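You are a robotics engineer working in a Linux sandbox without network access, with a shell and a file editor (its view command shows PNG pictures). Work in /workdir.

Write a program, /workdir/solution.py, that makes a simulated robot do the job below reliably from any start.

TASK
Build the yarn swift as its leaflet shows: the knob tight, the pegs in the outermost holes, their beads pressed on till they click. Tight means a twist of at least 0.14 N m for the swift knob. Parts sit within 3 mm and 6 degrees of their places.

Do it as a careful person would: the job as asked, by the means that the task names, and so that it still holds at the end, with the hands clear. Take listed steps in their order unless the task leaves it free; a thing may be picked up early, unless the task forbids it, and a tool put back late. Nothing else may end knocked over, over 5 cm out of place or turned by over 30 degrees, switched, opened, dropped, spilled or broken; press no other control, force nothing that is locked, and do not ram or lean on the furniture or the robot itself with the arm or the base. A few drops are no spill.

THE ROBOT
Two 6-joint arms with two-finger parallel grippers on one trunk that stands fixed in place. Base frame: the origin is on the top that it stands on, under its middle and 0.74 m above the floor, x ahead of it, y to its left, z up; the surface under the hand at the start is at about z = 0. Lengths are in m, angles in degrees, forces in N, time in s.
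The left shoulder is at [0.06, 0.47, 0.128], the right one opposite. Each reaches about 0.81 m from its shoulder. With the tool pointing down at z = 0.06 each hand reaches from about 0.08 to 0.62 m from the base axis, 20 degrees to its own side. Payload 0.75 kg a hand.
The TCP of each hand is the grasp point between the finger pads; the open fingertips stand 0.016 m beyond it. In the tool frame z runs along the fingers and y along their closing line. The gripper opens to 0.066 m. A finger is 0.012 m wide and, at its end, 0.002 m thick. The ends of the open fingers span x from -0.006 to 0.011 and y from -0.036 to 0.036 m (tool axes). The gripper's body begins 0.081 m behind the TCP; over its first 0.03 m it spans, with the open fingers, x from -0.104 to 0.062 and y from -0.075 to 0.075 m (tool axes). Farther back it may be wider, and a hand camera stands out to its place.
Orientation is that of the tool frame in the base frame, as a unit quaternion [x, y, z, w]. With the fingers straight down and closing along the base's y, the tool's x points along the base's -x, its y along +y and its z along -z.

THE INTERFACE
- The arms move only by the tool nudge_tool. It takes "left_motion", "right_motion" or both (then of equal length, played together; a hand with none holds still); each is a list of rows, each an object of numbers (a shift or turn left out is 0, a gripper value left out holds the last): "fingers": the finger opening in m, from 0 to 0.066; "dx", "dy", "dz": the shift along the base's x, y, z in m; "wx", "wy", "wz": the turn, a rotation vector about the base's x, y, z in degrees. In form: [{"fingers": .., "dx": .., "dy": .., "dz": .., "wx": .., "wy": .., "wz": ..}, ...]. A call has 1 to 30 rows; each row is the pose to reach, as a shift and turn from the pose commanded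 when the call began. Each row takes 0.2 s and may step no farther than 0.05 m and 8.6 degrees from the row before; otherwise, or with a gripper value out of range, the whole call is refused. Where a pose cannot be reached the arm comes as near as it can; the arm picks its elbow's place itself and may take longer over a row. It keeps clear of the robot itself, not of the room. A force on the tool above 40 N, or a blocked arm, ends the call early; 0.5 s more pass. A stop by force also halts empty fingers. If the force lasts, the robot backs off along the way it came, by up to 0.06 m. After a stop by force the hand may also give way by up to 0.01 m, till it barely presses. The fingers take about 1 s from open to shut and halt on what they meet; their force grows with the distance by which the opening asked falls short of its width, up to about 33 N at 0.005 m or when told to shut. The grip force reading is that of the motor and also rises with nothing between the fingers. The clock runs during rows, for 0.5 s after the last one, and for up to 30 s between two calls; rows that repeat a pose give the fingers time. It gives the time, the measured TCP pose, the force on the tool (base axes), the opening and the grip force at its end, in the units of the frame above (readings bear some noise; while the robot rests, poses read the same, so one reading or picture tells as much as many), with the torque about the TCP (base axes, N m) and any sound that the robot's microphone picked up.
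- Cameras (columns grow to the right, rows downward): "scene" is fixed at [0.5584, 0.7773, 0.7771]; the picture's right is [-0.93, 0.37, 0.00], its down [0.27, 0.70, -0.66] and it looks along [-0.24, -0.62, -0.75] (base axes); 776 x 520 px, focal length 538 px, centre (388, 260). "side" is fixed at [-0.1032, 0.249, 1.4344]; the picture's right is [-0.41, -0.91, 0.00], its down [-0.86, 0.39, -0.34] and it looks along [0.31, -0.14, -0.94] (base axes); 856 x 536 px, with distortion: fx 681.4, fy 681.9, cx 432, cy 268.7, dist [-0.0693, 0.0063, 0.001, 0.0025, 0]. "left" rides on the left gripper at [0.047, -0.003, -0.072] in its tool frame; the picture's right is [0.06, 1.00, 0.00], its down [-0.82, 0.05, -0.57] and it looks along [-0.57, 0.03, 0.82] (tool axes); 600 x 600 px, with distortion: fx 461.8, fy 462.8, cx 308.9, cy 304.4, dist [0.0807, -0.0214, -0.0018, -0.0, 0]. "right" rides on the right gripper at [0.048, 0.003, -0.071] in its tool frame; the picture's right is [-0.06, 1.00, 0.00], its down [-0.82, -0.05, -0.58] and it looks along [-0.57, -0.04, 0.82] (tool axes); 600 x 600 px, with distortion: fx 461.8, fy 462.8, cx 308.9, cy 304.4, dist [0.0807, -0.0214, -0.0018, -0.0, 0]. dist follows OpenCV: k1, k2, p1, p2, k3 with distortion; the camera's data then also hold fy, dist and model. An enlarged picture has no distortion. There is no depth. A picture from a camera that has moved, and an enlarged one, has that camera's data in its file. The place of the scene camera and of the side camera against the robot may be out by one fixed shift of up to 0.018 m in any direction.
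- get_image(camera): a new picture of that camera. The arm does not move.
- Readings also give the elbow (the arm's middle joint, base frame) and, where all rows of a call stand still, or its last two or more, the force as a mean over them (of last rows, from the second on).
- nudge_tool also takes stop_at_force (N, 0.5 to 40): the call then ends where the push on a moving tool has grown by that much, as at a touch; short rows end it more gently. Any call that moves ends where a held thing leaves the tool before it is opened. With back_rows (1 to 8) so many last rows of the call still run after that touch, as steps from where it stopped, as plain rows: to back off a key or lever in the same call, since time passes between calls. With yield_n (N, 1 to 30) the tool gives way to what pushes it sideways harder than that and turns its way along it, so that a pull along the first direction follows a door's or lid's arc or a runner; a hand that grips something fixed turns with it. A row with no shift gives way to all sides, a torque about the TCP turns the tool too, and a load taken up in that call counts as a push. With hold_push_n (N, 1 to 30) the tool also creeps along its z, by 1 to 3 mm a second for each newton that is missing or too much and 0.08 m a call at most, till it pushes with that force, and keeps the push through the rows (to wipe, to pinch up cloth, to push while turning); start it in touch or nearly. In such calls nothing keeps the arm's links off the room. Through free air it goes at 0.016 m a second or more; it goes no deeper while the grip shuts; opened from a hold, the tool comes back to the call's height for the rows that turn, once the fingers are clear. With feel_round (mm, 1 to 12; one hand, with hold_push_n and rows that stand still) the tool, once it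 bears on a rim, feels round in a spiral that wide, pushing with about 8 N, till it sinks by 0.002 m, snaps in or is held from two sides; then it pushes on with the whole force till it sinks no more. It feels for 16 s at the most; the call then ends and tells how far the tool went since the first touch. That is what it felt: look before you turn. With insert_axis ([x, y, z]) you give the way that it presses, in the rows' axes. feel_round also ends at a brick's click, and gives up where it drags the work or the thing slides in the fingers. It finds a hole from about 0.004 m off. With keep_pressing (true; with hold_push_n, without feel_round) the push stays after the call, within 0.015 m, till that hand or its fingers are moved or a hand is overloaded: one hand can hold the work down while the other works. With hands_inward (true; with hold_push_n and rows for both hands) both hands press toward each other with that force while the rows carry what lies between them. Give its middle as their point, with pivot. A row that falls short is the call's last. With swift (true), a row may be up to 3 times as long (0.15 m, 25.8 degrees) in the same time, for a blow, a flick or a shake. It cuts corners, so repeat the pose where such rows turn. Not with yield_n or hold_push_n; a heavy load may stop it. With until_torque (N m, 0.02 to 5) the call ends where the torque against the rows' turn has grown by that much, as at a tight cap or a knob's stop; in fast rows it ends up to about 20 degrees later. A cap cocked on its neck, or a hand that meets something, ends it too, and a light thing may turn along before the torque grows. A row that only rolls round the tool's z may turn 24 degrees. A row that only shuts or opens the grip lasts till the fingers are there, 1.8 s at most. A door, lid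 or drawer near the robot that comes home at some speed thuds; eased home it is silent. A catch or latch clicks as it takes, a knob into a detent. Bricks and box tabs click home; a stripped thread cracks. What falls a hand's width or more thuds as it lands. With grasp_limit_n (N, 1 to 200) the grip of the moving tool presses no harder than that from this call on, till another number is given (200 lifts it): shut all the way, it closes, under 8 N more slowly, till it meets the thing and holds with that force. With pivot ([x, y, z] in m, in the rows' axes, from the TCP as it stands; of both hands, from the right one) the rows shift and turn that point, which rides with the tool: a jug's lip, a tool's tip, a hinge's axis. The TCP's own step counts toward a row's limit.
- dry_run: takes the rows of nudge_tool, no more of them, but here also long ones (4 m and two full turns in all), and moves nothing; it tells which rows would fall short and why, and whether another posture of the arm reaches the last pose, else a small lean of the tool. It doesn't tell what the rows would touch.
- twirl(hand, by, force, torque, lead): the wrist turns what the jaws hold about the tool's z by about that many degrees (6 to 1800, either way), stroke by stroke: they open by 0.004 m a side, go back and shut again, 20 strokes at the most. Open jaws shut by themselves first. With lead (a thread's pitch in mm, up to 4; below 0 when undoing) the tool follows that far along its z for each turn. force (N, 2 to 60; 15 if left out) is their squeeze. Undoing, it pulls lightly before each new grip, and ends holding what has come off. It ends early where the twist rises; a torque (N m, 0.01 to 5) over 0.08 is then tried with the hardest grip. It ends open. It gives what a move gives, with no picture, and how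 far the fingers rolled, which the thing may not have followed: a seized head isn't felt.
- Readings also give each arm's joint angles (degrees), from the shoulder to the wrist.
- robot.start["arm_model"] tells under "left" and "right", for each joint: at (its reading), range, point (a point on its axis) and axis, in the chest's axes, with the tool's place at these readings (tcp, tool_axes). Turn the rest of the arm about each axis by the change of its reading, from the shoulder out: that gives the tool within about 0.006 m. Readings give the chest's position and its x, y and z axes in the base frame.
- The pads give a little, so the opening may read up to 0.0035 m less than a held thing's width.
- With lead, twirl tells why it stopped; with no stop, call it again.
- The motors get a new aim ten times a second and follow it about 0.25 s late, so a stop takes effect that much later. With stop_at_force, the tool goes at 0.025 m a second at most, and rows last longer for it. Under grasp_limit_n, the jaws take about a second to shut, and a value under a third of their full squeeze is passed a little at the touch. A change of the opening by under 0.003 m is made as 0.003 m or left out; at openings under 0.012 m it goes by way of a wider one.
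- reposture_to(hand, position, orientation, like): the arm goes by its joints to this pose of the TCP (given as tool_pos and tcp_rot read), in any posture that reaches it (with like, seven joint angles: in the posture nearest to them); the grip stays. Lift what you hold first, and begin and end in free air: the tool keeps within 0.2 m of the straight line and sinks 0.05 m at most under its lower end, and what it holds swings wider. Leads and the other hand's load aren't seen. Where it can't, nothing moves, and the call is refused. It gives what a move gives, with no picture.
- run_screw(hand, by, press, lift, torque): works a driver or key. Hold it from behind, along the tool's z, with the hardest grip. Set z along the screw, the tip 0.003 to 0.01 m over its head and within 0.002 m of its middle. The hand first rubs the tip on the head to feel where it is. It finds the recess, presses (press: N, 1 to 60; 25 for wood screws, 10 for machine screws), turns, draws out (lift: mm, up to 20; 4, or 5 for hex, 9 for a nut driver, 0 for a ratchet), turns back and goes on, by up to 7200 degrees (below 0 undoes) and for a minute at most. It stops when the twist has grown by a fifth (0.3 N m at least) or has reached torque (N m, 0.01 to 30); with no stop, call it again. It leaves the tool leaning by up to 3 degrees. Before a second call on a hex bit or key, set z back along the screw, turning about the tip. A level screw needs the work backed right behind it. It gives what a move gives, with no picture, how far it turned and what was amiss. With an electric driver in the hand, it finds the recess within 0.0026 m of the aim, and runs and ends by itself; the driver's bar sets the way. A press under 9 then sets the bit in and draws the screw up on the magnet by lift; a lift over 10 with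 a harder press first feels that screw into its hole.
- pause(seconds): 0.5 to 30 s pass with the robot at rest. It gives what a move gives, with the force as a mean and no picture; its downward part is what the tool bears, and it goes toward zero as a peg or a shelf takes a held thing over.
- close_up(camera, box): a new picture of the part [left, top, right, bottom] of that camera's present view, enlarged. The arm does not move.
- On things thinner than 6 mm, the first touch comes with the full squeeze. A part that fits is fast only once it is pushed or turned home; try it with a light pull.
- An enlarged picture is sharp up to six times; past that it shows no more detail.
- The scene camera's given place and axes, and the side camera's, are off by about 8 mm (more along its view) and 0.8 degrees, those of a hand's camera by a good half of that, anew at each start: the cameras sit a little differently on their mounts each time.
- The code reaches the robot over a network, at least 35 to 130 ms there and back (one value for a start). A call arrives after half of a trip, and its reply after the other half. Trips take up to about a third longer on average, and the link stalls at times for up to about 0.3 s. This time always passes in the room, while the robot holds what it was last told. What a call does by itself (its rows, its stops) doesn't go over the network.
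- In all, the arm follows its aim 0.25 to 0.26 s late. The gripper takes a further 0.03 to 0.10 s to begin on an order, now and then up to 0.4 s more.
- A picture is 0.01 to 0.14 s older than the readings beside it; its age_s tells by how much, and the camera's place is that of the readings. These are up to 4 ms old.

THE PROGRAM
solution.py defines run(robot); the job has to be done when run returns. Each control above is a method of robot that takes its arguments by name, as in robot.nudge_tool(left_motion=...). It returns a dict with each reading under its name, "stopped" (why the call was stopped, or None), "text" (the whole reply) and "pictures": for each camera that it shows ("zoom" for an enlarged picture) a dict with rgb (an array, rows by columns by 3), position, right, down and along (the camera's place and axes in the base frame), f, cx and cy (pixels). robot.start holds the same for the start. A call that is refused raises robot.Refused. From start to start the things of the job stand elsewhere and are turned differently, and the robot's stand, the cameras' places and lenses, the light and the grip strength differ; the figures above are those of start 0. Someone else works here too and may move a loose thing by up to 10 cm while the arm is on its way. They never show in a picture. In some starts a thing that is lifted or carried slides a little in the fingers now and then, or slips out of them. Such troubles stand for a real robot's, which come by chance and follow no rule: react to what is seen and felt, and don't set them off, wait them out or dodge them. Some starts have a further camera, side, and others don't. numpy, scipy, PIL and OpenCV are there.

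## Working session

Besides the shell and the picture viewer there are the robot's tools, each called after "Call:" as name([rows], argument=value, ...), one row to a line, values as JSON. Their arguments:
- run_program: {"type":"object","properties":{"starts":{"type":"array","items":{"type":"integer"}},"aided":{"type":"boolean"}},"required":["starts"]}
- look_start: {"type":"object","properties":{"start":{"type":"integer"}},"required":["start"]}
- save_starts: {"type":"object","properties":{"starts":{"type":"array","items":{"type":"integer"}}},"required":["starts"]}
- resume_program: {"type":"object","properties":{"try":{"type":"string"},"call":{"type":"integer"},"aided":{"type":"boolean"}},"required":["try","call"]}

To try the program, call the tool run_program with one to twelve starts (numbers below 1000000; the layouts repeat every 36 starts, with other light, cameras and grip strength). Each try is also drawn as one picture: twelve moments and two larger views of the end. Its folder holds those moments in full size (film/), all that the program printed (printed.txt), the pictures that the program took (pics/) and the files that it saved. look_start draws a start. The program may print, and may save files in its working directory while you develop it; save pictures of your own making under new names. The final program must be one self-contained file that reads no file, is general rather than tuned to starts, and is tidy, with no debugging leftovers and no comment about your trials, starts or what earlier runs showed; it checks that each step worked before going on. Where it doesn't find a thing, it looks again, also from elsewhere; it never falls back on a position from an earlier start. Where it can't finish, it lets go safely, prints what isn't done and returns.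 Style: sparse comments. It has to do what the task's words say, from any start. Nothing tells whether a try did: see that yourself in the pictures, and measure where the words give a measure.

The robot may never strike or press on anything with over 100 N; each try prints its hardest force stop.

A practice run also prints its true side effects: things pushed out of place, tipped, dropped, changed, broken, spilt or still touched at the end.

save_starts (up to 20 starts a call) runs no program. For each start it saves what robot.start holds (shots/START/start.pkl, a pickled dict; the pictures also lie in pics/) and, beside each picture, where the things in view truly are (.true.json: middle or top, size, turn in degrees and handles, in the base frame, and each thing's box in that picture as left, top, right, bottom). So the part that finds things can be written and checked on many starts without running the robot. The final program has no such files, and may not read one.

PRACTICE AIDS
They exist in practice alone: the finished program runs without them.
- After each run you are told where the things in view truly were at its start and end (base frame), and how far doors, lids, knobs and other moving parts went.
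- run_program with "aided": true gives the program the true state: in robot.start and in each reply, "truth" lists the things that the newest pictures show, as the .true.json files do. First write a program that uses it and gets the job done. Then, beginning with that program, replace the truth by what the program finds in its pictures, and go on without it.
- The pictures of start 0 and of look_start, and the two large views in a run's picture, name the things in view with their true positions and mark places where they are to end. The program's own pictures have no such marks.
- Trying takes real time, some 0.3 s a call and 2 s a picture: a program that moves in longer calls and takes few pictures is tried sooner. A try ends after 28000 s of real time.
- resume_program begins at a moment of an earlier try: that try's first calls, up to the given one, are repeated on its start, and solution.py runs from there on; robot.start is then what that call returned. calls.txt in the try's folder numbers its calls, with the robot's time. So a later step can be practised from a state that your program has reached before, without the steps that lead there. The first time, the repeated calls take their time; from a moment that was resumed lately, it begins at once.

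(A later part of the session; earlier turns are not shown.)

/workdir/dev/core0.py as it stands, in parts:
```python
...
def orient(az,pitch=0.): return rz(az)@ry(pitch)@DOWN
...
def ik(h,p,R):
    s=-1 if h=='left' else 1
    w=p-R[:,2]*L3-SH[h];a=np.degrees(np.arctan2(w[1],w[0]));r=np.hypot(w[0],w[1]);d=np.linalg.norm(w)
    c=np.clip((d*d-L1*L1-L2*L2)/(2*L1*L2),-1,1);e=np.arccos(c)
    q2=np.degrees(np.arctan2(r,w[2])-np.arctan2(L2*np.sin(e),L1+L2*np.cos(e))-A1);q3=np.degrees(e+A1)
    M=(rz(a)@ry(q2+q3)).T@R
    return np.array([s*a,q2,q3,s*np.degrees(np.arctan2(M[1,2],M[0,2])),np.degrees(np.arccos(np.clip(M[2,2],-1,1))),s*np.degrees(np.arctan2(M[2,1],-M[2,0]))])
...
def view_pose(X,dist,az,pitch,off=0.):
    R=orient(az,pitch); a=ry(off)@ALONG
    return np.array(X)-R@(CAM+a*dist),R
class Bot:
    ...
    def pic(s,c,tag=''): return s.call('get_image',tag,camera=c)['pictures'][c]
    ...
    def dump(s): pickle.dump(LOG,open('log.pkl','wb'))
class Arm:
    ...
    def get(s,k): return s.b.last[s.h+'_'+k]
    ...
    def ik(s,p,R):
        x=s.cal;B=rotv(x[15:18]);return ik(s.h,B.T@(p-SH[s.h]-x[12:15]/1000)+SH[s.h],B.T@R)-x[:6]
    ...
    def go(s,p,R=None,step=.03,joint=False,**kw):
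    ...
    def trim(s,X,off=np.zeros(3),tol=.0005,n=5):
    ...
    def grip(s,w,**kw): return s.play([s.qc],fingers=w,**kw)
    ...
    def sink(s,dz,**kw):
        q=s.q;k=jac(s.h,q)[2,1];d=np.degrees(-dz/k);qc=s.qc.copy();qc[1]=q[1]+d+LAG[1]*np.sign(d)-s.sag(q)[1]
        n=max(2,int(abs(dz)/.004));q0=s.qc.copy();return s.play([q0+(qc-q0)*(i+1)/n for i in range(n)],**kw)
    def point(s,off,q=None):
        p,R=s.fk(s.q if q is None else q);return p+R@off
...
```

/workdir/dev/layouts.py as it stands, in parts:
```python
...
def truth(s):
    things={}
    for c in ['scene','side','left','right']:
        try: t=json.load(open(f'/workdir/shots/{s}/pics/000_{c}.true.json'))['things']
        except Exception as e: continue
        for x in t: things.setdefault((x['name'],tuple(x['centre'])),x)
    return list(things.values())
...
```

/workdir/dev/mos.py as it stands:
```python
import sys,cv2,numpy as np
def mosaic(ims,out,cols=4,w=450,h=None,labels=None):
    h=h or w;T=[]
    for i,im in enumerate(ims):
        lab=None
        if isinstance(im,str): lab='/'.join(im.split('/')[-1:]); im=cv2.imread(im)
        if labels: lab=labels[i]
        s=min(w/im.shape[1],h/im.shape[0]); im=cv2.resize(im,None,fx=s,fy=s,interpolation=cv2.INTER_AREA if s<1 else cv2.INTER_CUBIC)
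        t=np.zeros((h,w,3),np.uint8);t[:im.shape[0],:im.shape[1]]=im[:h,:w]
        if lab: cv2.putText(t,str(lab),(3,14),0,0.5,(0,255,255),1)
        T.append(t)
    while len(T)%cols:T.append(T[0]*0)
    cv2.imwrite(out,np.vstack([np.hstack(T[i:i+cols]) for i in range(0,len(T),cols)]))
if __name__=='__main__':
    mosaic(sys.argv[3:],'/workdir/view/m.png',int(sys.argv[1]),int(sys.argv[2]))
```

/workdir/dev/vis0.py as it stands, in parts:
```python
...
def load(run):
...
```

```bash
cd /workdir; cat dev/e6lib.py; cat dev/e13.py; cat dev/vis0.py; cat dev/tags.py; cat dev/layouts.py
```

```text
def find(b,name,k=0):
    t=b.thing(name,k);return np.array(t['centre'][:2]+[t['foot_top_z'][0]]),t
def pick(A,X,zg,w,az=None,pitch=0,tag='',shift=np.zeros(3),up=.16):
    b=A.b;G=X+shift;Ro=orient(azi(A.h,G) if az is None else az,pitch)
    p=A.pose()[0]
    if p[2]<up-.01:A.go([p[0],p[1],up])
    A.go([G[0],G[1],max(up,X[2]+zg+.06)],Ro,fingers=min(.066,w+.02),joint=True)
    A.go(G+[0,0,zg+.04],Ro);b.pic(A.h,tag+' pre');b.pic('scene')
    c=[np.array(t['centre'][:2]+[X[2]]) for t in b.truth if t['name'].startswith(tag)]
    if c:
        Y=min(c,key=lambda y:np.linalg.norm(y-X))
        if np.linalg.norm(Y-X)>.003: print('MOVED',Y-X);return pick(A,Y,zg,w,az,pitch,tag,shift,up)
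    A.go(G+[0,0,zg],Ro,step=.012);e=A.err.copy()
    A.grip(0);A.say('%s grip %s'%(tag,e.round(1)));p,R=A.pose();off=R.T@(X-p)
    if not shift.any(): off-=R.T@(R[:,1]*(R[:,1]@(X-p)))
    b.pic(A.h,tag+' grip');A.go([G[0],G[1],max(up,X[2]+zg+.06)]);b.pic(A.h,tag+' held')
    return off,R
def mate(A,X,off,Rg,az,tag='',up=.0,hover=.006,**kw):
    b=A.b;Ro=rz(az-np.degrees(np.arctan2(Rg[1,1],Rg[0,1]))+90)@Rg;p=A.pose()[0];T=X-Ro@off
    A.go([p[0],p[1],max(p[2],T[2]+.03,up)]);A.go([T[0],T[1],max(T[2]+.03,up)],Ro,joint=True);b.pic(A.h,tag+' over')
    A.go(T+[0,0,hover],Ro,step=.005);b.pic(A.h,tag+' hover')
    ok,out=A.rub(X,off,n=10,**kw);print(tag,ok,*out)
    if not ok: raise RuntimeError
    return Ro,T
def seat(A,T,Ro,off,X,depth,w,tag='',extra=.003,up=.16):
    b=A.b
    A.go(T-[0,0,depth+extra],Ro,step=.012);p,R=A.pose();A.say('seat %s'%((p+R@off-X+[0,0,depth])*1000).round(1));b.pic(A.h,tag+' seat')
    A.grip(w+.012);p=A.pose()[0];A.go([p[0],p[1],up]);b.pic(A.h,tag+' after')
F=np.array([.252,.006,0])
def tr(b,name,k=0):
    t=b.thing(name,k);print(name,t['centre'],t['yaw'],t['tilt'],t['foot_top_z']);return t
def inhand(A,name,half,n=3):
    b=A.b;o=[];p0,R0=A.pose()
    for k in range(n):
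        if k:A.go(p0+[.0033*k,-.0041*k,.003*k],R0)
        b.pic(A.h,name+' inhand');p,R=A.pose();t=min((t for t in b.truth if t['name']==name),key=lambda t:np.linalg.norm(t['centre']-p))
        o.append(R.T@(np.array(t['centre'])-[0,0,half]-p))
    print(name,'inhand',(np.array(o)*1000).round(1).tolist(),'tilt',t['tilt']);return np.mean(o,0)
def run(robot):
    b=Bot(robot);L,R=b.L,b.R;A=R;name='peg bead';rng=np.random.default_rng(0)
    def peg():
        b.pic('scene');t=max((t for t in b.truth if t['name']=='swift peg'),key=lambda t:t['centre'][2]);f=b.thing('swift foot')
        print('   peg',t['centre'],t['tilt'],'foot',f['centre'],f['tilt'],'bead',[(t['centre'],t['tilt']) for t in b.truth if t['name']==name and t['centre'][2]>.05]);return np.array(t['centre'])+[0,0,.0445]
    try:
        A.sync();L.sync();A.go(A.pose()[0]*[1,1,0]+[0,0,.24]);A.go([.267,-.345,.22],orient(40),joint=True)
        off,Rg=pick(R,np.array([.267,-.345,0]),.019,.026,az=40,tag=name,up=.22)
        off=inhand(A,name,.012);H=peg()
        L.go([.2,.2,.13],orient(-60,45),joint=True)
        Ro=orient(50);T=H-Ro@off
        A.go(T+[0,0,.04],Ro,joint=True);b.pic('right','p');b.pic('left','p');print('call',b.n,off.tolist())
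        A.go(T+[0,0,.008],Ro,step=.005);print(A.trim(H,off,tol=.0007));b.pic('right','p')
        for k in range(8):
            A.sink(.004+.002*k);print(k,((A.point(off)-H)*1000).round(1),A.get('wrist_force'),b.last.get('heard'));peg()
            if k%3==1:b.pic('right','p')
            if b.last.get('heard') or b.thing('swift foot')['tilt']>2:break
        A.go(T+[0,0,-.008],Ro,step=.005);A.grip(.04);A.go(T+[0,0,.04]);peg();b.pic('right','p')
    finally: b.dump()
import numpy as np, cv2, pickle, glob, json
from scipy.spatial.transform import Rotation as Rot
from scipy.optimize import least_squares
np.set_printoptions(precision=4,suppress=True,linewidth=200)
def unit(v): return v/np.linalg.norm(v,axis=-1,keepdims=True)
def rotv(w): return Rot.from_rotvec(w).as_matrix()
class View:
    def __init__(s,pic):
        s.rgb=pic['rgb'];s.p=np.array(pic['position'],float)
        u,_,v=np.linalg.svd(np.array([pic['right'],pic['down'],pic['along']]).T);s.R=u@v
        s.p0,s.R0=s.p.copy(),s.R.copy()
        s.f=np.array([pic['f'],pic.get('fy',pic['f'])]);s.c=np.array([pic['cx'],pic['cy']])-.5;s.k=np.array(pic.get('dist',np.zeros(5)),float)
        g=cv2.GaussianBlur(s.rgb.astype(np.float32),(0,0),.8)
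        l=np.log(g+12);m=l.mean(2)
        s.feat=np.dstack([m,1.5*(l[...,0]-l[...,2]),2*(l[...,1]-.5*(l[...,0]+l[...,2]))]).astype(np.float32)
    def pix(s,C):
        z=np.maximum(C[...,2],1e-3);x,y=C[...,0]/z,C[...,1]/z;k1,k2,p1,p2,k3=s.k
        r=np.minimum(x*x+y*y,1.5);g=1+r*(k1+r*(k2+r*k3))
        return np.stack([x*g+2*p1*x*y+p2*(r+2*x*x),y*g+p1*(r+2*y*y)+2*p2*x*y],-1)*s.f+s.c
    def project(s,X): return s.pix((X-s.p)@s.R)
    def ray(s,u):
        K=np.array([[s.f[0],0,s.c[0]],[0,s.f[1],s.c[1]],[0,0,1]])
        n=cv2.undistortPoints(np.array(u,float).reshape(-1,1,2),K,s.k).reshape(np.shape(u))
        return unit(np.concatenate([n,np.ones(n.shape[:-1]+(1,))],-1))@s.R.T
    def sample(s,u):
        u=u.astype(np.float32);return cv2.remap(s.feat,u[...,0],u[...,1],cv2.INTER_LINEAR,borderMode=cv2.BORDER_REPLICATE)
    def edges(s,u,n,L):
        t=np.arange(-L-1,L+1.01,.5);tan=n[:,::-1]*[1,-1]
        P=sum(s.sample(u[:,None]+t[:,None]*n[:,None]+k*tan[:,None]) for k in(-1.5,0,1.5))/3
        g=np.linalg.norm(P[:,2:]-P[:,:-2],axis=2);t=t[1:-1]
        sc=np.where((g[:,1:-1]>=g[:,2:])&(g[:,1:-1]>=g[:,:-2]),np.sqrt(g[:,1:-1])*np.exp(-.5*(t[1:-1]/L)**2*1.5),0)
        i=sc.argmax(1)+1;r=np.arange(len(u));a,b,c=g[r,i-1],g[r,i],g[r,i+1]
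        return t[i]+.25*(a-c)/np.minimum(a-2*b+c,-1e-6),np.where(sc.max(1)>0,b,0)
class Turned:
    def __init__(s,prof): s.pr=np.array(prof,float)/1000
    def inside(s,X,m=3e-4):
        r=np.hypot(X[...,0],X[...,1]);z=X[...,2];o=np.zeros(r.shape,bool)
        for (r0,z0),(r1,z1) in zip(s.pr[:-1],s.pr[1:]):
            if z1>z0: o|=(z>=max(z0,s.pr[:,1].min()+m))&(z<=min(z1,s.pr[:,1].max()-m))&(r<r0+(r1-r0)*(z-z0)/(z1-z0)-m)
        return o
    def contour(s,c,step):
        """returns descriptors (vertex i, frac, angle, along)"""
        pr=s.pr;d=np.diff(pr,axis=0);N=unit(np.c_[d[:,1],-d[:,0]]);rho,pc=np.hypot(*c[:2]),np.arctan2(c[1],c[0]);D=[]
        for i in range(1,len(pr)):
            if pr[i,0]==0: continue
            n=int(np.clip(2*np.pi*pr[i,0]/step,16,200));a=pc+np.arange(n)*2*np.pi/n
            face=lambda j:N[j,0]*(rho*np.cos(a-pc)-pr[i,0])+N[j,1]*(c[2]-pr[i,1])>0
            f0=face(i-1);f1=face(i) if i<len(N) else ~f0
            sharp=i>=len(N) or N[i-1]@N[i]<.8
            convex=i>=len(N) or d[i-1,0]*d[i,1]-d[i-1,1]*d[i,0]>0
            keep=((f0!=f1)&convex)|(f0&f1&sharp)
            D+=[(i-1,1,x,0) for x in a[keep]]
        for j in range(len(N)):
            if abs(N[j,0])<1e-3 or d[j,1]<0: continue
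            k=(N[j,0]*pr[j,0]-N[j,1]*(c[2]-pr[j,1]))/(N[j,0]*rho)
            n=int(np.linalg.norm(d[j])/step)
            if abs(k)<1: D+=[(j,(m+.5)/n,pc+sg*np.arccos(k),1) for sg in(1,-1) for m in range(n)]
        return np.array(D).reshape(-1,4)
    def points(s,D):
        j=D[:,0].astype(int);d=s.pr[j+1]-s.pr[j];q=s.pr[j]+d*D[:,1:2];c,sn=np.cos(D[:,2]),np.sin(D[:,2])
        P=np.c_[q[:,0]*c,q[:,0]*sn,q[:,1]]
        T=np.where(D[:,3:]>0,unit(np.c_[d[:,0]*c,d[:,0]*sn,d[:,1]]),np.c_[-sn,c,0*c])
        return P,T
    def hidden(s,P,c):
        t=np.r_[np.linspace(.0008,.01,10),np.linspace(.012,.14,50)]
        return s.inside(P[:,None]+unit(c-P)[:,None]*t[:,None]).any(1)
def load(run):
    LOG=pickle.load(open(run+'/log.pkl','rb'));fs=sorted(f for f in glob.glob(run+'/pics/*.png') if not f.split('/')[-1].startswith('000_'))
    fs.sort(key=lambda f:int(f.split('/')[-1].split('_')[0]));out=[]
    L=[l for l in LOG[1:] if l[2]['pictures']]
    assert len(L)==len(fs),(len(L),len(fs))
    for (name,kw,d,tag),f in zip(L,fs):
        pic=dict(list(d['pictures'].values())[0]);pic['rgb']=cv2.imread(f)[:,:,::-1]
        v=View(pic);v.tag=tag;v.file=f;v.cam=kw['camera'];v.last=d['last'];v.zoom=name=='close_up';v.truth=d.get('truth');v.n=d['n'];out.append(v)
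    return LOG,out
class Bar:
    def __init__(s,up,holes=(90,120,150),band=(40,70),rh=5.3,notch=14.5,rc=4.4):
        s.up=up;s.notch=notch/1000;seg=[];L,W,H=165,14,16;zc=8 if up else 16
        def add(a,b,n0,n1): seg.append(np.r_[a,b,n0,n1])
        for sx in(1,-1):
            for sy in(1,-1):
                add((sx*notch,sy*W,H),(sx*L,sy*W,H),(0,0,1),(0,sy,0));add((sx*notch,sy*W,0),(sx*L,sy*W,0),(0,0,-1),(0,sy,0))
                add((sx*L,sy*W,0),(sx*L,sy*W,H),(sx,0,0),(0,sy,0))
                for zz,nz in(((8,1),(0,-1)) if up else((16,1),(8,-1))): add((0,sy*W,zz),(sx*notch,sy*W,zz),(0,0,nz),(0,sy,0))
                for b in band: add((sx*b,sy*W,0),(sx*b,sy*W,H),(0,sy,0),(0,sy,0))
            add((sx*L,-W,H),(sx*L,W,H),(0,0,1),(sx,0,0));add((sx*L,-W,0),(sx*L,W,0),(0,0,-1),(sx,0,0))
            for b in band: add((sx*b,-W,H),(sx*b,W,H),(0,0,1),(0,0,1))
        s.seg=np.array(seg,float);s.seg[:,:6]/=1000
        s.holes=np.array([(0,zc,rc)]+[(sx*x,H,rh) for sx in(1,-1) for x in holes])/1000
    def inside(s,X,m=3e-4):
        x,y,z=abs(X[...,0]),abs(X[...,1]),X[...,2]
        return (x<.165-m)&(y<.014-m)&(z>m)&(z<.016-m)&~((x<s.notch+m)&((z>.008-m) if s.up else (z<.008+m)))
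    def contour(s,c,step):
        D=[]
        for j,g in enumerate(s.seg):
            f0,f1=(c-g[:3])@g[6:9]>0,(c-g[:3])@g[9:]>0;n=int(np.linalg.norm(g[3:6]-g[:3])/step)
            if f0!=f1 or (f0 and g[6:9]@g[9:]>0): D+=[(j,(m+.5)/n,0) for m in range(n)]
        for j,g in enumerate(s.holes): D+=[(j,a,1) for a in np.arange(16)*np.pi/8]
        return np.array(D)
    def points(s,D):
        j=D[:,0].astype(int);h=D[:,2]>0;g=s.seg[j];k=s.holes[np.where(h,j,0)];a=D[:,1]
        P=np.where(h[:,None],np.c_[k[:,0]+k[:,2]*np.cos(a),k[:,2]*np.sin(a),k[:,1]],g[:,:3]+(g[:,3:6]-g[:,:3])*D[:,1:2])
        return P,np.where(h[:,None],np.c_[-np.sin(a),np.cos(a),0*a],unit(g[:,3:6]-g[:,:3]))
    hidden=Turned.hidden
class Ball:
    def __init__(s,r=13,z=11): s.r=r/1000;s.o=np.array([0,0,z/1000])
    def inside(s,X,m=3e-4): return np.linalg.norm(X-s.o,axis=-1)<s.r-m
    def contour(s,c,step):
        n=int(np.clip(2*np.pi*s.r/step,16,200));return np.c_[np.tile(c,(n,1)),np.arange(n)*2*np.pi/n]
    def points(s,D):
        if not len(D): return np.zeros((0,3)),np.zeros((0,3))
        v=D[0,:3]-s.o;d=np.linalg.norm(v);v=v/d;a=unit(np.cross(v,[.3,.9,.1]));b=np.cross(v,a);c,sn=np.cos(D[:,3:]),np.sin(D[:,3:]);k=s.r/d
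        return s.o+s.r*(k*v+np.sqrt(1-k*k)*(c*a+sn*b)),-sn*a+c*b
    def hidden(s,P,c): return P[:,2]<0
MODELS={'bearing ring':Turned([(0,0),(20,0),(20,8.3),(19.3,9),(4.4,9),(4.4,8)]),
'brass collar':Turned([(0,0),(12,0),(12,8.3),(11.3,9),(4.4,9),(4.4,8)]),
'turned column':Turned([(0,0),(20,0),(20,8),(14,16),(14,34),(20,42),(20,50),(4.4,50),(4.4,49)]),
'swift foot':Turned([(0,0),(65,0),(65,9),(62,11),(26,17),(22.5,22),(3.9,22),(3.9,116.5),(2.8,118),(0,118)]),
'swift peg':Turned([(0,11),(8,11),(8,19),(7,23),(7,81),(4,81),(4,88),(3,89),(0,89)]),
'swift knob':Turned([(0,0),(15.5,0),(16.3,3),(16.3,17),(14,20),(0,20)]),
'peg bead':Ball(),'teal swift arm':Bar(True),'orange swift arm':Bar(False)}
class Obj:
    def __init__(s,t):
        s.name=t['name'];s.m=MODELS[s.name];s.p=np.array(t['centre'],float);s.p[2]=t['foot_top_z'][0];s.R=Rot.from_euler('z',t['yaw'],degrees=True).as_matrix()
def fmask(u):
    x,y=u[:,0],u[:,1]
    return (y>160)&((x<190-(np.maximum(y,260)-260)*.4)|(x>420+(np.maximum(y,260)-260)*.35))
def samples(v,o,px=6,others=()):
    c=(v.p-o.p)@o.R;D=o.m.contour(c,np.linalg.norm(c)/v.f[0]*px);P,Tn=o.m.points(D);X=P@o.R.T+o.p;u=v.project(X)
    ok=(u>5).all(1)&(u<595).all(1)&((X-v.p)@v.R[:,2]>.02)
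    if not v.zoom: ok&=~fmask(u)
    D,P,Tn,u,X=D[ok],P[ok],Tn[ok],u[ok],X[ok];ok=~o.m.hidden(P,c)
    for q in others:
        if q is not o and np.linalg.norm(q.p-o.p)<.22: ok&=~q.m.hidden((X-q.p)@q.R,(v.p-q.p)@q.R) if not isinstance(q.m,Ball) else True
    D,P,Tn,u,X=D[ok],P[ok],Tn[ok],u[ok],X[ok]
    return D,X,u,unit(v.project(X+1e-4*Tn@o.R.T)-u)[:,::-1]*[1,-1]
def coarse(v,u,n,S,blur=2.5):
    g=cv2.GaussianBlur(v.feat,(0,0),blur);gx,gy=cv2.Sobel(g,cv2.CV_32F,1,0)/8,cv2.Sobel(g,cv2.CV_32F,0,1)/8
    gx,gy=[np.pad(a,((S,S),(S,S),(0,0))) for a in(gx,gy)];acc=0
    for (x,y),(a,b) in zip(np.round(u).astype(int),n):
        sl=np.s_[y:y+2*S+1:2,x:x+2*S+1:2]
        e=np.linalg.norm(gx[sl]*a+gy[sl]*b,axis=2)-np.linalg.norm(gy[sl]*a-gx[sl]*b,axis=2);acc=acc+np.clip(e,0,.06)
    j,i=np.unravel_index(acc.argmax(),acc.shape);return np.array([2*i-S,2*j-S]),acc.max()/len(u)
def draw(v,objs):
    im=v.rgb[:,:,::-1].copy()
    for o in objs:
        for q in samples(v,o,5)[2]: cv2.circle(im,(int(q[0]*16),int(q[1]*16)),10,(0,0,255),-1,cv2.LINE_AA,4)
    return im
def fitcam(v,objs,Ls=(12,8,5,3,2,2)):
    for L in Ls:
        S=[samples(v,o,6,objs) for o in objs];X,u,n=[np.concatenate([s[k] for s in S]) for k in(1,2,3)]
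        d,g=v.edges(u,n,L);tg=u+n*d[:,None];w=np.clip(g/.06,0,1);p,R=v.p.copy(),v.R.copy()
        def res(x):
            v.p=p+x[3:];v.R=rotv(x[:3])@R
            return np.r_[((v.project(X)-tg)*n).sum(1)*w,(v.p-v.p0)/.01]
        o=least_squares(res,np.zeros(6),loss='cauchy',f_scale=max(.4,L/5),x_scale='jac');res(o.x)
    v.obs=[];i=0
    for s in S: k=len(s[0]);v.obs.append((s[0],tg[i:i+k],n[i:i+k],w[i:i+k]));i+=k
    return np.mean(abs(o.fun)<.5)
def align(v,objs,S=70):
    best=None
    for roll in(-4,-2,0,2,4):
        v.R=v.R0@rotv([0,0,np.radians(roll)])
        Sm=[samples(v,o,14) for o in objs];u,n=[np.concatenate([s[k] for s in Sm]) for k in(2,3)]
        sh,sc=coarse(v,u,n,S);m=u.mean(0)
        if best is None or sc>best[0]: best=(sc,rotv(np.cross(v.ray(m+sh),v.ray(m)))@v.R)
    v.R=best[1]
import sys,pickle,glob,subprocess
run=sys.argv[1];LOG=pickle.load(open(run+'/log.pkl','rb'))
fs=sorted((f for f in glob.glob(run+'/pics/*.png') if not f.split('/')[-1].startswith('000_')),key=lambda f:int(f.split('/')[-1].split('_')[0]))
L=[l for l in LOG[1:] if l[2]['pictures']];fs=fs[len(fs)-len(L):]
sel=[f for l,f in zip(L,fs) if any((k[1:]==l[3] if k[0]=='=' else k in l[3]) for k in sys.argv[4:])]
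print([l[3] for l in L if any((k[1:]==l[3] if k[0]=='=' else k in l[3]) for k in sys.argv[4:])])
subprocess.run(['python3','/workdir/dev/mos.py',sys.argv[2],sys.argv[3]]+sel)
import json,pickle,numpy as np
L=np.array([0.06,0.47]);R=np.array([0.06,-0.47])
def truth(s):
    things={}
    for c in ['scene','side','left','right']:
        try: t=json.load(open(f'/workdir/shots/{s}/pics/000_{c}.true.json'))['things']
        except Exception as e: continue
        for x in t: things.setdefault((x['name'],tuple(x['centre'])),x)
    return list(things.values())
if __name__=='__main__':
  for s in range(40):
    T=truth(s)
    g=lambda n:[np.array(x['centre'][:2]) for x in T if x['name']==n]
    y=lambda n:[x['yaw'] for x in T if x['name']==n]
    f=g('swift foot')[0]
    d=lambda p,S:np.linalg.norm(p-S)
    small=g('peg bead')+g('swift knob')+g('brass collar')+g('bearing ring')+g('turned column')
    print(s,'foot',f,'dL %.2f dR %.2f'%(d(f,L),d(f,R)),'| arms dL',*['%.2f/%d'%(d(g(n)[0],L),y(n)[0]) for n in('teal swift arm','orange swift arm')],'| pegs dR %.2f-%.2f dF %.2f'%(min(d(p,R) for p in g('swift peg')),max(d(p,R) for p in g('swift peg')),min(d(p,f) for p in g('swift peg'))),'| small dR %.2f-%.2f'%(min(d(p,R) for p in small),max(d(p,R) for p in small)),'knob dL %.2f'%d(g('swift knob')[0],L), 'x %.2f-%.2f'%(min(p[0] for p in small),max(p[0] for p in small)),'gap %.3f'%min(d(p,q) for i,p in enumerate(small) for q in small[:i]))
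```

```bash
cd /workdir; ls start0/pics shots/3 shots/3/pics runs/021_start1 runs/021_start1/pics | head -100; cat dev/mos.py dev/mk.py dev/c4.py dev/c2.py; cat shots/3/pics/000_scene.true.json | head -c 2500
```

```text
runs/021_start1:
calls.txt
film
film.png
log.pkl
pics
printed.txt
solution.py

runs/021_start1/pics:
388_right.json
388_right.png
396_right.json
396_right.png
397_scene.json
397_scene.png
400_right.json
400_right.png
402_right.json
402_right.png
403_right.json
403_right.png
405_right.json
405_right.png
407_right.json
407_right.png
408_scene.json
408_scene.png
411_right.json
411_right.png
412_left.json
412_left.png
418_right.json
418_right.png
420_scene.json
420_scene.png
422_scene.json
422_scene.png
423_right.json
423_right.png
425_scene.json
425_scene.png
427_scene.json
427_scene.png
429_scene.json
429_scene.png
430_right.json
430_right.png
432_scene.json
432_scene.png
436_scene.json
436_scene.png
437_right.json
437_right.png

shots/3:
pics
start.pkl

shots/3/pics:
000_left.json
000_left.png
000_left.true.json
000_right.json
000_right.png
000_right.true.json
000_scene.json
000_scene.png
000_scene.true.json
000_side.json
000_side.png
000_side.true.json

start0/pics:
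000_left.json
000_left.png
000_right.json
000_right.png
000_scene.json
000_scene.png
000_side.json
000_side.png
import sys,cv2,numpy as np
def mosaic(ims,out,cols=4,w=450,h=None,labels=None):
    h=h or w;T=[]
    for i,im in enumerate(ims):
        lab=None
        if isinstance(im,str): lab='/'.join(im.split('/')[-1:]); im=cv2.imread(im)
        if labels: lab=labels[i]
        s=min(w/im.shape[1],h/im.shape[0]); im=cv2.resize(im,None,fx=s,fy=s,interpolation=cv2.INTER_AREA if s<1 else cv2.INTER_CUBIC)
        t=np.zeros((h,w,3),np.uint8);t[:im.shape[0],:im.shape[1]]=im[:h,:w]
        if lab: cv2.putText(t,str(lab),(3,14),0,0.5,(0,255,255),1)
        T.append(t)
    while len(T)%cols:T.append(T[0]*0)
    cv2.imwrite(out,np.vstack([np.hstack(T[i:i+cols]) for i in range(0,len(T),cols)]))
if __name__=='__main__':
    mosaic(sys.argv[3:],'/workdir/view/m.png',int(sys.argv[1]),int(sys.argv[2]))
import sys,pickle
run,call=sys.argv[1],int(sys.argv[2]);LOG=pickle.load(open('/workdir/runs/%s/log.pkl'%run,'rb'))
qc=[d['qc'] for n,k,d,t in LOG[1:] if d['n']==call][0]
src=''.join(open('/workdir/dev/'+f).read() for f in sys.argv[3:])
src=src.replace("pickle.loads(QC)",'{'+','.join('%r:np.array(%r)'%(k,v.tolist()) for k,v in qc.items())+'}')
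open('/workdir/solution.py','w').write(src)
import sys;sys.path.insert(0,'/workdir/dev')
from kin import *
import pickle
from scipy.optimize import least_squares
np.set_printoptions(precision=2,suppress=True,linewidth=200)
V=pickle.load(open(sys.argv[1]+'/poses.pkl','rb'))
rotv=lambda w:Rot.from_rotvec(w).as_matrix()
def grav(h,q):
    p,R,P,A=fk(h,q,True)
    ms=[(1,(P[1]+P[2])/2,.8),(2,(P[2]+P[3])/2,.8),(4,P[3]+R[:,2]*.09,.8)]
    t=np.zeros(6)
    for j in range(6):
        for k,c,m in ms:
            if j<=k: t[j]+=np.cross(c-P[j],[0,0,-9.81*m])@A[j]
    return t
for h in('left','right'):
  W=[v for v in V if v['cam']==h and v['tag']=='cal']
  tp=lambda v:(np.array(v['last'][h+'_tool_pos']),Rot.from_quat(v['last'][h+'_tcp_rot']).as_matrix())
  Rm=Rot.from_matrix([tp(v)[1].T@v['R0'] for v in W]).mean().as_matrix();pm=np.mean([tp(v)[1].T@(v['p0']-tp(v)[0]) for v in W],0)
  print(h,'mount',pm*1000,'scatter',np.std([tp(v)[1].T@(v['p0']-tp(v)[0]) for v in W],0)*1000)
  for v in W:
    R=v['R0']@Rm.T;v['qq']=ik(h,v['p0']-R@pm,R);v['g']=grav(h,v['qq'])
    J=jac(h,v['qq']);v['s']=np.tanh(3*np.r_[(J[:3].T@v['last'][h+'_wrist_force'])[:3],(J[3:].T@v['last'][h+'_wrist_torque'])[3:]*10])
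  sig=np.r_[[5]*6,[.45]*3,[4]*3,[1]*6,[5]*6,[1]*6,[2]*6,[1]*6]
  for name,use in(('off',range(12)),('off+sag',range(18)),('off+base',list(range(12))+list(range(18,24))),('off+sag+base',range(24)),('off+sag+backlash',list(range(18))+list(range(24,30))),('off+sag+gain',list(range(18))+list(range(30,36))),('all',range(36))):
    use=list(use)
    def res(y,raw=False):
        x=np.zeros(42);x[use]=y;r=[]
        for v in W:
            p,R=fk(h,v['qq']+x[:6]+x[12:18]*v['g']+x[24:30]*v['s']+x[30:36]*v['qq']/100)
            B=rotv(np.radians(x[21:24]));p=B@(p-SH[h])+SH[h]+x[18:21]/1000;R=B@R
            pc=p+R@(pm+x[9:12]/1000);Rc=R@rotv(np.radians(x[6:9]))@Rm
            X=v['p']+v['R'][:,2]*.3
            r.append(np.r_[(pc+Rc[:,2]*.3-X)*1000,Rot.from_matrix(Rc@v['R'].T).as_rotvec(degrees=True)*4])
        if raw: return np.array(r)
        return np.r_[np.ravel(r)/.5,y/sig[use]]
    o=least_squares(res,np.zeros(len(use)),loss='cauchy',f_scale=2);r=res(o.x,True)
    print(name,'med',np.median(abs(r),0)/[1,1,1,4,4,4],'\n   ',o.x)
import sys;sys.path.insert(0,'/workdir/dev')
from vis0 import *
from scipy.sparse import lil_matrix
run=sys.argv[1]
LOG,V=load(run)
objs=[Obj(t) for t in LOG[0][2]['truth'] if t['name'] in MODELS]
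P0=[o.p.copy() for o in objs]
prev=None
for v in V:
    if v.tag=='step' and prev is not None and prev.tag=='step': v.R=prev.R@prev.R0.T@v.R0;v.p=v.p0+prev.p-prev.p0
    else: align(v,objs)
    v.q=fitcam(v,objs);prev=v
W=[v for v in V if v.tag=='cal' and v.q>.4]
for it in range(3):
    # objects (x,y,yaw) + cameras + f scale + c
    nO=len(objs);base=[(v.p.copy(),v.R.copy()) for v in W];ob=[(o.p.copy(),o.R.copy()) for o in objs]
    loc=[[o.m.points(s[0])[0] if len(s[0]) else np.zeros((0,3)) for o,s in zip(objs,v.obs)] for v in W]
    fc=[(v.f.copy(),v.c.copy()) for v in W]
    def res(x):
        for k,o in enumerate(objs):
            o.p=ob[k][0]+[x[3*k],x[3*k+1],0];o.R=rotv([0,0,x[3*k+2] if 'arm' in o.name else 0])@ob[k][1]
        r=[]
        for i,v in enumerate(W):
            y=x[3*nO+6*i:3*nO+6*i+6];v.p=base[i][0]+y[3:];v.R=rotv(y[:3])@base[i][1]
            X=np.concatenate([P@o.R.T+o.p for P,o in zip(loc[i],objs)]);tg,n,w=[np.concatenate([s[k] for s in v.obs]) for k in(1,2,3)]
            r.append(((v.project(X)-tg)*n).sum(1)*w)
        return np.concatenate(r+[np.concatenate([(o.p-p)[:2]/.0003*.3 for o,p in zip(objs,P0)]),x[2:3*nO:3]])
    x0=np.zeros(3*nO+6*len(W));m=len(res(x0));S=lil_matrix((m,len(x0)),dtype=int);S[:,:3*nO]=1;i0=0
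    for i,v in enumerate(W): k=sum(len(s[0]) for s in v.obs);S[i0:i0+k,3*nO+6*i:3*nO+6*i+6]=1;i0+=k
    from scipy.optimize._numdiff import approx_derivative,group_columns
    x=x0;S=S.tocsr();gr=group_columns(S)
    for _ in range(4):
        r=res(x);J=approx_derivative(res,x,method='2-point',abs_step=1e-6,sparsity=(S,gr));w=1/(1+(r/.5)**2);w[-3*nO:]=1
        H=(J.T@J.multiply(w[:,None])).toarray();x=x-np.linalg.solve(H+1e-3*np.eye(len(x)),J.T@(w*r))
    r=res(x);print(np.median(abs(r)))
    for v in W: v.q=fitcam(v,objs,(2,2))
for o,p in zip(objs,P0): print(o.name,(o.p-p)*1000)
for v in V: v.q=fitcam(v,objs,(3,2,2))
pickle.dump([dict(tag=v.tag,cam=v.cam,p=v.p,R=v.R,p0=v.p0,R0=v.R0,last=v.last,q=v.q,n=v.n,N=sum(len(s[0]) for s in v.obs)) for v in V],open(run+'/poses.pkl','wb'))
print(np.round([v.q for v in V],2))
{"time_s": 0.0, "things": [{"name": "swift foot", "centre": [0.406, 0.052, 0.059], "size": [0.13, 0.13, 0.118], "yaw": -163.0, "tilt": 0, "foot_top_z": [0.0, 0.118], "box": [339, 268, 399, 338]}, {"name": "turned column", "centre": [0.263, -0.01, 0.025], "size": [0.04, 0.038, 0.05], "yaw": -38.0, "tilt": 0, "foot_top_z": [0.0, 0.05], "box": [432, 306, 454, 340]}, {"name": "bearing ring", "centre": [0.48, -0.274, 0.005], "size": [0.04, 0.04, 0.009], "yaw": 49.0, "tilt": 0, "foot_top_z": [0.0, 0.009], "box": [429, 224, 446, 236]}, {"name": "brass collar", "centre": [0.388, -0.086, 0.005], "size": [0.024, 0.024, 0.009], "yaw": 141.0, "tilt": 0, "foot_top_z": [0.0, 0.009], "box": [411, 280, 423, 291]}, {"name": "teal swift arm", "centre": [0.368, 0.174, 0.008], "size": [0.33, 0.028, 0.016], "yaw": -3.0, "tilt": 0, "foot_top_z": [0.0, 0.016], "box": [365, 367, 407, 410]}, {"name": "orange swift arm", "centre": [0.271, 0.347, 0.008], "size": [0.33, 0.028, 0.016], "yaw":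 1.0, "tilt": 0, "foot_top_z": [0.0, 0.016], "box": [231, 384, 388, 503]}, {"name": "swift peg", "centre": [0.41, -0.175, 0.054], "size": [0.016, 0.016, 0.089], "yaw": -90.0, "tilt": 0, "foot_top_z": [0.009, 0.098], "box": [432, 225, 440, 258]}, {"name": "swift peg", "centre": [0.41, -0.225, 0.054], "size": [0.016, 0.016, 0.089], "yaw": -90.0, "tilt": 0, "foot_top_z": [0.009, 0.098], "box": [446, 215, 454, 248]}, {"name": "swift peg", "centre": [0.41, -0.275, 0.054], "size": [0.016, 0.016, 0.089], "yaw": -90.0, "tilt": 0, "foot_top_z": [0.009, 0.098], "box": [459, 206, 468, 238]}, {"name": "swift peg", "centre": [0.41, -0.325, 0.054], "size": [0.016, 0.016, 0.089], "yaw": -90.0, "tilt": 0, "foot_top_z": [0.009, 0.098], "box": [472, 197, 481, 229]}, {"name": "swift knob", "centre": [0.318, -0.482, 0.01], "size": [0.034, 0.032, 0.02], "yaw": 179.0, "tilt": 0, "foot_top_z": [0.0, 0.02], "box": [538, 209, 554, 224]}, {"name": "peg bead", "centre": [0.29, -0.317, 0.012], "size": [0.026, 0.025, 0.024], "yaw": -125.0, "tilt": 0, "foot_top_z": [0.0, 0.024], "box": [512, 246, 524, 258]}, {"name": "peg bead", "centre": [0.391, -0.387, 0.012], "size": [0.026, 0.025, 0.024], "yaw": -29.0, "tilt": 0, "foot_top_z": [0.0, 0.024], "box": [492, 216, 503, 228]}, {"name": "peg bead", "centre": [0.296, -0.088, 0.012], "size": [0.026, 0.025, 0.024], "yaw": -75.0, "tilt": 0, "foot_top_z": [0.0, 0.024], "box": [447, 295, 460, 308]}, {"name": "peg bead", "centre": [0.276, -0.221, 0.012], "size": [0.026, 0.025, 0.024], "y
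```

View /workdir/start0/pics/000_scene.png

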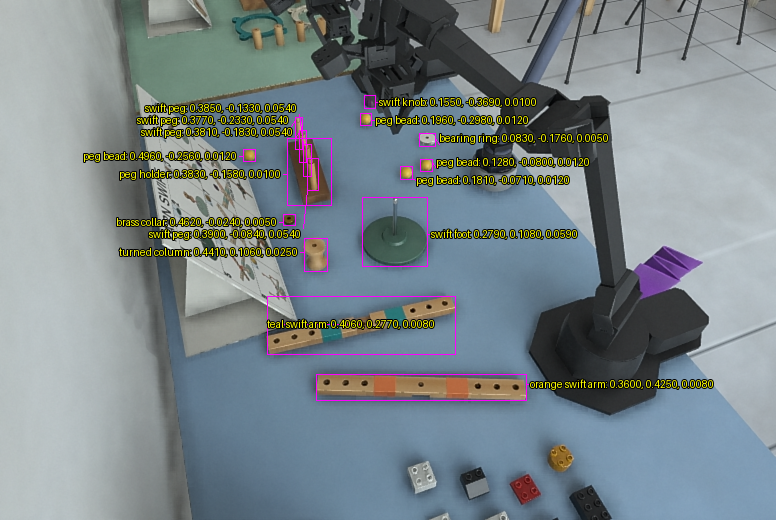

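```bash
cd /workdir; cat > dev/e14.py <<'E'
def run(robot):
    b=Bot(robot);L,R=b.L,b.R;A=R;name='peg bead'
    qc=pickle.loads(QC);L.qc,R.qc=qc['left'],qc['right']
    off=np.array([-0.0003,0.0005,0.0168])
    def peg(cam='left'):
        b.pic(cam,'p');t=max((t for t in b.truth if t['name']=='swift peg'),key=lambda t:t['centre'][2])
        u=max((t for t in b.truth if t['name']==name),key=lambda t:t['centre'][2]);f=[t['tilt'] for t in b.truth if t['name']=='swift foot']
        print('   peg',t['centre'],t['tilt'],'bead',u['centre'],u['tilt'],'depth',round(1000*(t['centre'][2]+.0445-u['centre'][2]+.012)),'foot',f)
        return np.array(t['centre'])+[0,0,.0445],t['centre'][2]+.0445-u['centre'][2]+.012
    try:
        H,_=peg();Ro=orient(50)
        p,Rl=view_pose(H+[0,0,.005],.16,-60,-35,off=12);print(L.ik(p,Rl))
        for k,(dx,dy) in enumerate([(0,0),(1,0),(0,1),(-1,0),(0,-1),(1,1),(-1,-1),(1,-1),(-1,1)]):
            H,_=peg();X=H+np.array([dx,dy,0])*.001;T=X-Ro@off
            A.go(T+[0,0,.006],Ro,step=.005);print(k,A.trim(X,off,tol=.0005)[-1]);
            for j in range(4):
                z=(A.point(off)-H)[2]
                if z<-.003:break
                A.sink(min(.004,z+.004))
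            print(k,((A.point(off)-H)*1000).round(1),A.get('wrist_force'),b.last.get('heard'));_,d=peg()
            if d>.0015:
                for j in range(10):
                    A.sink(.004+.0015*j);print(' ',j,((A.point(off)-H)*1000).round(1),A.get('wrist_force'),b.last.get('heard'));peg()
                    if b.last.get('heard'):break
                break
            A.go(T+[0,0,.012],Ro,step=.005)
        A.grip(.04);A.go(T+[0,0,.04]);peg();b.pic('right','p')
    finally: b.dump()
E
python3 dev/mk.py 021_start1 362 core0.py e6lib.py e14.py; cat runs/021_start1/printed.txt | tail -30; sed -n 355,366p runs/021_start1/calls.txt | cut -c1-200; python3 - <<'E'
import pickle
L=pickle.load(open('/workdir/runs/021_start1/log.pkl','rb'))
print([(d['n'],n,t) for n,k,d,t in L[1:]][:30])
E
```

```text
10 r peg bead grip [ 0.2 -0.6 -0.1] [ 266.1 -346.1   17.4] F [-0.8, -2.2, 2.8] T [0.09, -0.1, -0.12] gap 0.0241 32.9  
peg bead inhand [[-0.5, 0.7, 16.1], [-0.2, 0.5, 17.3], [-0.3, 0.4, 16.9]] tilt 0
   peg [0.349, -0.112, 0.13] 0 foot [0.253, 0.003, 0.059] 0 bead [([0.269, -0.355, 0.221], 0)]
call 23 [-0.0003375036999185117, 0.0005163270599094479, 0.016801475723983546]
[(-1.1, -0.5), (-0.7, 0.1), (-0.7, 0.1), (0.3, 0.4)]
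0 [ 0.7  1.1 -0.5] [-1.2, -1.4, 0.8] None
   peg [0.349, -0.112, 0.129] 0 foot [0.253, 0.003, 0.059] 0 bead [([0.35, -0.11, 0.185], 0)]
1 [ 0.6  1.3 -5.4] [-1.3, -2.6, 2.3] None
   peg [0.349, -0.112, 0.124] 0 foot [0.253, 0.003, 0.059] 0 bead [([0.35, -0.11, 0.181], 1)]
2 [ 1.   1.9 -7.8] [-6.4, -8.1, 2.5] None
   peg [0.35, -0.111, 0.122] 0 foot [0.253, 0.003, 0.059] 0 bead [([0.351, -0.11, 0.178], 2)]
3 [  1.8   2.5 -11.2] [-2.2, -2.3, 8.7] None
   peg [0.349, -0.112, 0.122] 2 foot [0.253, 0.003, 0.059] 0 bead [([0.352, -0.108, 0.175], 25)]
4 [  2.6   3.5 -14.8] [-2.1, -3.5, 9.2] None
   peg [0.349, -0.112, 0.12] 2 foot [0.253, 0.003, 0.059] 0 bead [([0.353, -0.107, 0.172], 27)]
5 [  4.6   2.4 -19.2] [-1.9, -3.6, 10.8] None
   peg [0.35, -0.114, 0.116] 3 foot [0.255, 0.001, 0.062] 3 bead [([0.355, -0.108, 0.168], 28)]
   peg [0.344, -0.116, 0.13] 0 foot [0.253, 0.003, 0.059] 0 bead [([0.347, -0.112, 0.182], 24)]
355 431.4 s get_image
356 432.4 s nudge_tool
357 432.4 s get_image
358 432.6 s get_image
359 435.0 s nudge_tool
360 438.2 s nudge_tool
361 438.2 s get_image
362 438.3 s get_image
363 440.3 s nudge_tool
364 441.1 s nudge_tool
365 442.0 s nudge_tool
366 443.0 s nudge_tool
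[(1, 'reposture_to', ''), (2, 'reposture_to', ''), (3, 'nudge_tool', ''), (4, 'nudge_tool', ''), (5, 'nudge_tool', ''), (6, 'nudge_tool', ''), (7, 'get_image', 'peg bead pre'), (8, 'get_image', ''), (9, 'nudge_tool', ''), (10, 'nudge_tool', ''), (11, 'get_image', 'peg bead grip'), (12, 'nudge_tool', ''), (13, 'get_image', 'peg bead held'), (14, 'get_image', 'peg bead inhand'), (15, 'nudge_tool', ''), (16, 'get_image', 'peg bead inhand'), (17, 'nudge_tool', ''), (18, 'get_image', 'peg bead inhand'), (19, 'get_image', ''), (20, 'nudge_tool', ''), (21, 'nudge_tool', ''), (22, 'get_image', 'p'), (23, 'get_image', 'p'), (24, 'nudge_tool', ''), (25, 'nudge_tool', 'relax'), (26, 'nudge_tool', 'trim'), (27, 'nudge_tool', 'trim'), (28, 'nudge_tool', 'trim'), (29, 'get_image', 'p'), (30, 'nudge_tool', '')]Traceback (most recent call last):
  File "/workdir/dev/mk.py", line 3, in <module>
    qc=[d['qc'] for n,k,d,t in LOG[1:] if d['n']==call][0]
       ~~~~~~~~~~~~~~~~~~~~~~~~~~~~~~~~~~~~~~~~~~~~~~~~^^^
IndexError: list index out of range
```

```bash
cd /workdir; sed -i 's/LOG\[1:\] if d\[.n.\]==call\]/LOG[1:] if d["n"]==call]/' dev/mk.py; python3 dev/mk.py 021_start1 23 core0.py e6lib.py e14.py; tail -3 solution.py
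```

```text
            A.go(T+[0,0,.012],Ro,step=.005)
        A.grip(.04);A.go(T+[0,0,.04]);peg();b.pic('right','p')
    finally: b.dump()
```

Call:
resume_program(try="021_start1", call=362, aided=true)

```text
start 1: the program ran to its end; ended at 461 s after 34 calls; force stops 0; side effects: none; picture: runs/022_start1/film.png
truly, at the start (base frame, m): swift foot middle [0.252, 0.006, 0.059], turned 89.0 degrees; turned column middle [0.406, -0.078, 0.025], turned -20.0 degrees; bearing ring middle [0.288, -0.284, 0.005], turned 8.0 degrees; brass collar middle [0.253, -0.229, 0.005], turned 179.0 degrees; teal swift arm middle [0.296, 0.134, 0.008], turned 180.0 degrees; orange swift arm middle [0.153, 0.296, 0.008], turned -20.0 degrees; swift peg middle [0.412, -0.211, 0.054], turned -90.0 degrees; swift peg middle [0.412, -0.261, 0.054], turned -90.0 degrees; swift peg middle [0.412, -0.311, 0.054], turned -90.0 degrees; swift peg middle [0.412, -0.361, 0.054], turned -90.0 degrees; swift knob middle [0.257, -0.133, 0.01], turned -53.0 degrees; peg bead middle [0.267, -0.345, 0.012], turned -6.0 degrees; peg bead middle [0.58, -0.272, 0.012], turned -42.0 degrees; peg bead middle [0.148, -0.345, 0.012], turned 131.0 degrees; peg bead middle [0.314, -0.221, 0.012], turned -97.0 degrees; black two-by-two sloped brick middle [0.348, 0.491, 0.012], turned 89.0 degrees
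truly, at the end (base frame, m): swift foot middle [0.253, 0.003, 0.059], turned 71.0 degrees; turned column middle [0.253, 0.004, 0.047], turned -21.0 degrees; bearing ring middle [0.253, 0.004, 0.077], turned 11.0 degrees; teal swift arm middle [0.253, 0.003, 0.089], turned 130.0 degrees; orange swift arm middle [0.253, 0.003, 0.089], turned -140.0 degrees; swift peg middle [0.34, -0.115, 0.135], turned -146.0 degrees; swift peg middle [0.409, -0.262, 0.054], turned -89.0 degrees; swift peg middle [0.41, -0.312, 0.054], turned -89.0 degrees; swift peg middle [0.411, -0.362, 0.054], turned -89.0 degrees; swift knob middle [0.253, 0.003, 0.117], turned -94.0 degrees; peg bead middle [0.33, -0.119, 0.182], turned -4.0 degrees; peg bead middle [0.58, -0.272, 0.012], turned -42.0 degrees; peg bead middle [0.148, -0.345, 0.012], turned 131.0 degrees; peg bead middle [0.314, -0.221, 0.012], turned -97.0 degrees; peg holder middle [0.41, -0.287, 0.01], turned -89.0 degrees; yarn swift leaflet middle [0.599, -0.017, 0.133], turned -86.0 degrees
   peg [0.349, -0.112, 0.13] 0 bead [0.349, -0.111, 0.226] 0 depth -40 foot [0]
[62.5564 24.4063 61.1603  2.4547 60.0208 -0.1735]
   peg [0.349, -0.112, 0.13] 0 bead [0.349, -0.111, 0.226] 0 depth -40 foot [0]
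0 (-0.3, -0.1)
0 [ 0.8  0.4 -2.9] [-2.1, -2.5, 1.3] None
   peg [0.35, -0.111, 0.131] 1 bead [0.351, -0.111, 0.183] 1 depth 4 foot [0]
  0 [ 0.9  0.  -7.4] [-6.9, -8.9, -3.7] None
   peg [0.35, -0.112, 0.128] 1 bead [0.351, -0.111, 0.178] 2 depth 6 foot [0]
  1 [  1.3   1.  -12.1] [-4.6, -5.9, 1.6] None
   peg [0.35, -0.111, 0.124] 1 bead [0.351, -0.11, 0.174] 2 depth 6 foot [0]
  2 [  1.5   1.5 -14.1] [-5.6, -8.1, 2.1] None
   peg [0.35, -0.111, 0.122] 2 bead [0.352, -0.11, 0.172] 2 depth 6 foot [0]
  3 [  2.4   2.2 -15.7] [-4.5, -4.2, 6.7] None
   peg [0.351, -0.11, 0.121] 2 bead [0.352, -0.109, 0.17] 2 depth 7 foot [0]
  4 [  3.2   3.  -17.1] [-3.3, -3.1, 10.9] None
   peg [0.351, -0.11, 0.12] 2 bead [0.353, -0.108, 0.169] 2 depth 7 foot [0]
  5 [  4.1   2.2 -20.4] [-2.6, -6.7, 9.6] None
   peg [0.353, -0.111, 0.117] 2 bead [0.354, -0.109, 0.166] 2 depth 7 foot [2]
  6 [  5.6   2.7 -22.9] [2.1, 0.9, 15.5] None
   peg [0.355, -0.112, 0.114] 4 bead [0.356, -0.108, 0.164] 3 depth 6 foot [4]
  7 [  7.3   1.  -26.9] [3.7, 1.9, 14.7] None
   peg [0.356, -0.114, 0.11] 4 bead [0.357, -0.11, 0.16] 4 depth 6 foot [6]
  8 [  6.4   1.7 -34.8] [-2.5, -5.2, 9.3] snap
   peg [0.355, -0.113, 0.114] 6 bead [0.357, -0.108, 0.162] 6 depth 8 foot [4]
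   peg [0.34, -0.115, 0.135] 13 bead [0.33, -0.119, 0.182] 13 depth 9 foot [0]
```

```bash
cd /workdir
cat > dev/plotlay.py <<'E'
import sys;sys.path.insert(0,'/workdir/dev')
from layouts import *
import cv2
S=330
def P(x,y): return int(165-y*S*.95/1.2*1.0+0),int(235-x*S*.95/1.2)
ims=[]
for s in range(36):
    im=np.full((270,330,3),255,np.uint8);T=truth(s);k=S*.95/1.2
    for sh in(L,R): cv2.circle(im,P(*sh),int(.55*k),(200,200,200),1);cv2.circle(im,P(*sh),int(.09*k),(0,0,0),1)
    cv2.circle(im,P(0,0),int(.05*k),(0,0,0),-1)
    for t in T:
        c=t['centre'];n=t['name'];a=np.radians(t['yaw']);u=np.array([np.cos(a),np.sin(a)]);v=u[::-1]*[-1,1];sx,sy=t['size'][:2]
        col={'peg bead':(0,200,255),'swift knob':(200,0,200),'swift foot':(0,120,0),'teal swift arm':(160,160,0),'orange swift arm':(0,100,255),'swift peg':(0,0,255),'peg holder':(30,60,120),'brass collar':(0,90,90),'bearing ring':(120,120,120),'turned column':(100,160,200)}.get(n,(0,0,0))
        if n in('peg bead','swift knob','swift foot','swift peg','brass collar','bearing ring','turned column'): cv2.circle(im,P(*c[:2]),int(sx/2*k),col,-1)
        else: cv2.polylines(im,[np.array([P(*(c[:2]+i*u*sx/2+j*v*sy/2)) for i,j in((1,1),(1,-1),(-1,-1),(-1,1))])],True,col,1)
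        if n=='swift foot': cv2.circle(im,P(*c[:2]),int(.166*k),col,1)
        if 'leaflet' in n and s<8: print(t)
    cv2.putText(im,str(s),(3,15),0,.6,(0,0,0),2);cv2.rectangle(im,(0,0),(329,269),(0,0,0));ims.append(im)
cv2.imwrite('/workdir/view/lay.png',np.vstack([np.hstack(ims[i:i+6]) for i in range(0,36,6)]))
E
python3 dev/plotlay.py
```

```text
(no output)
```

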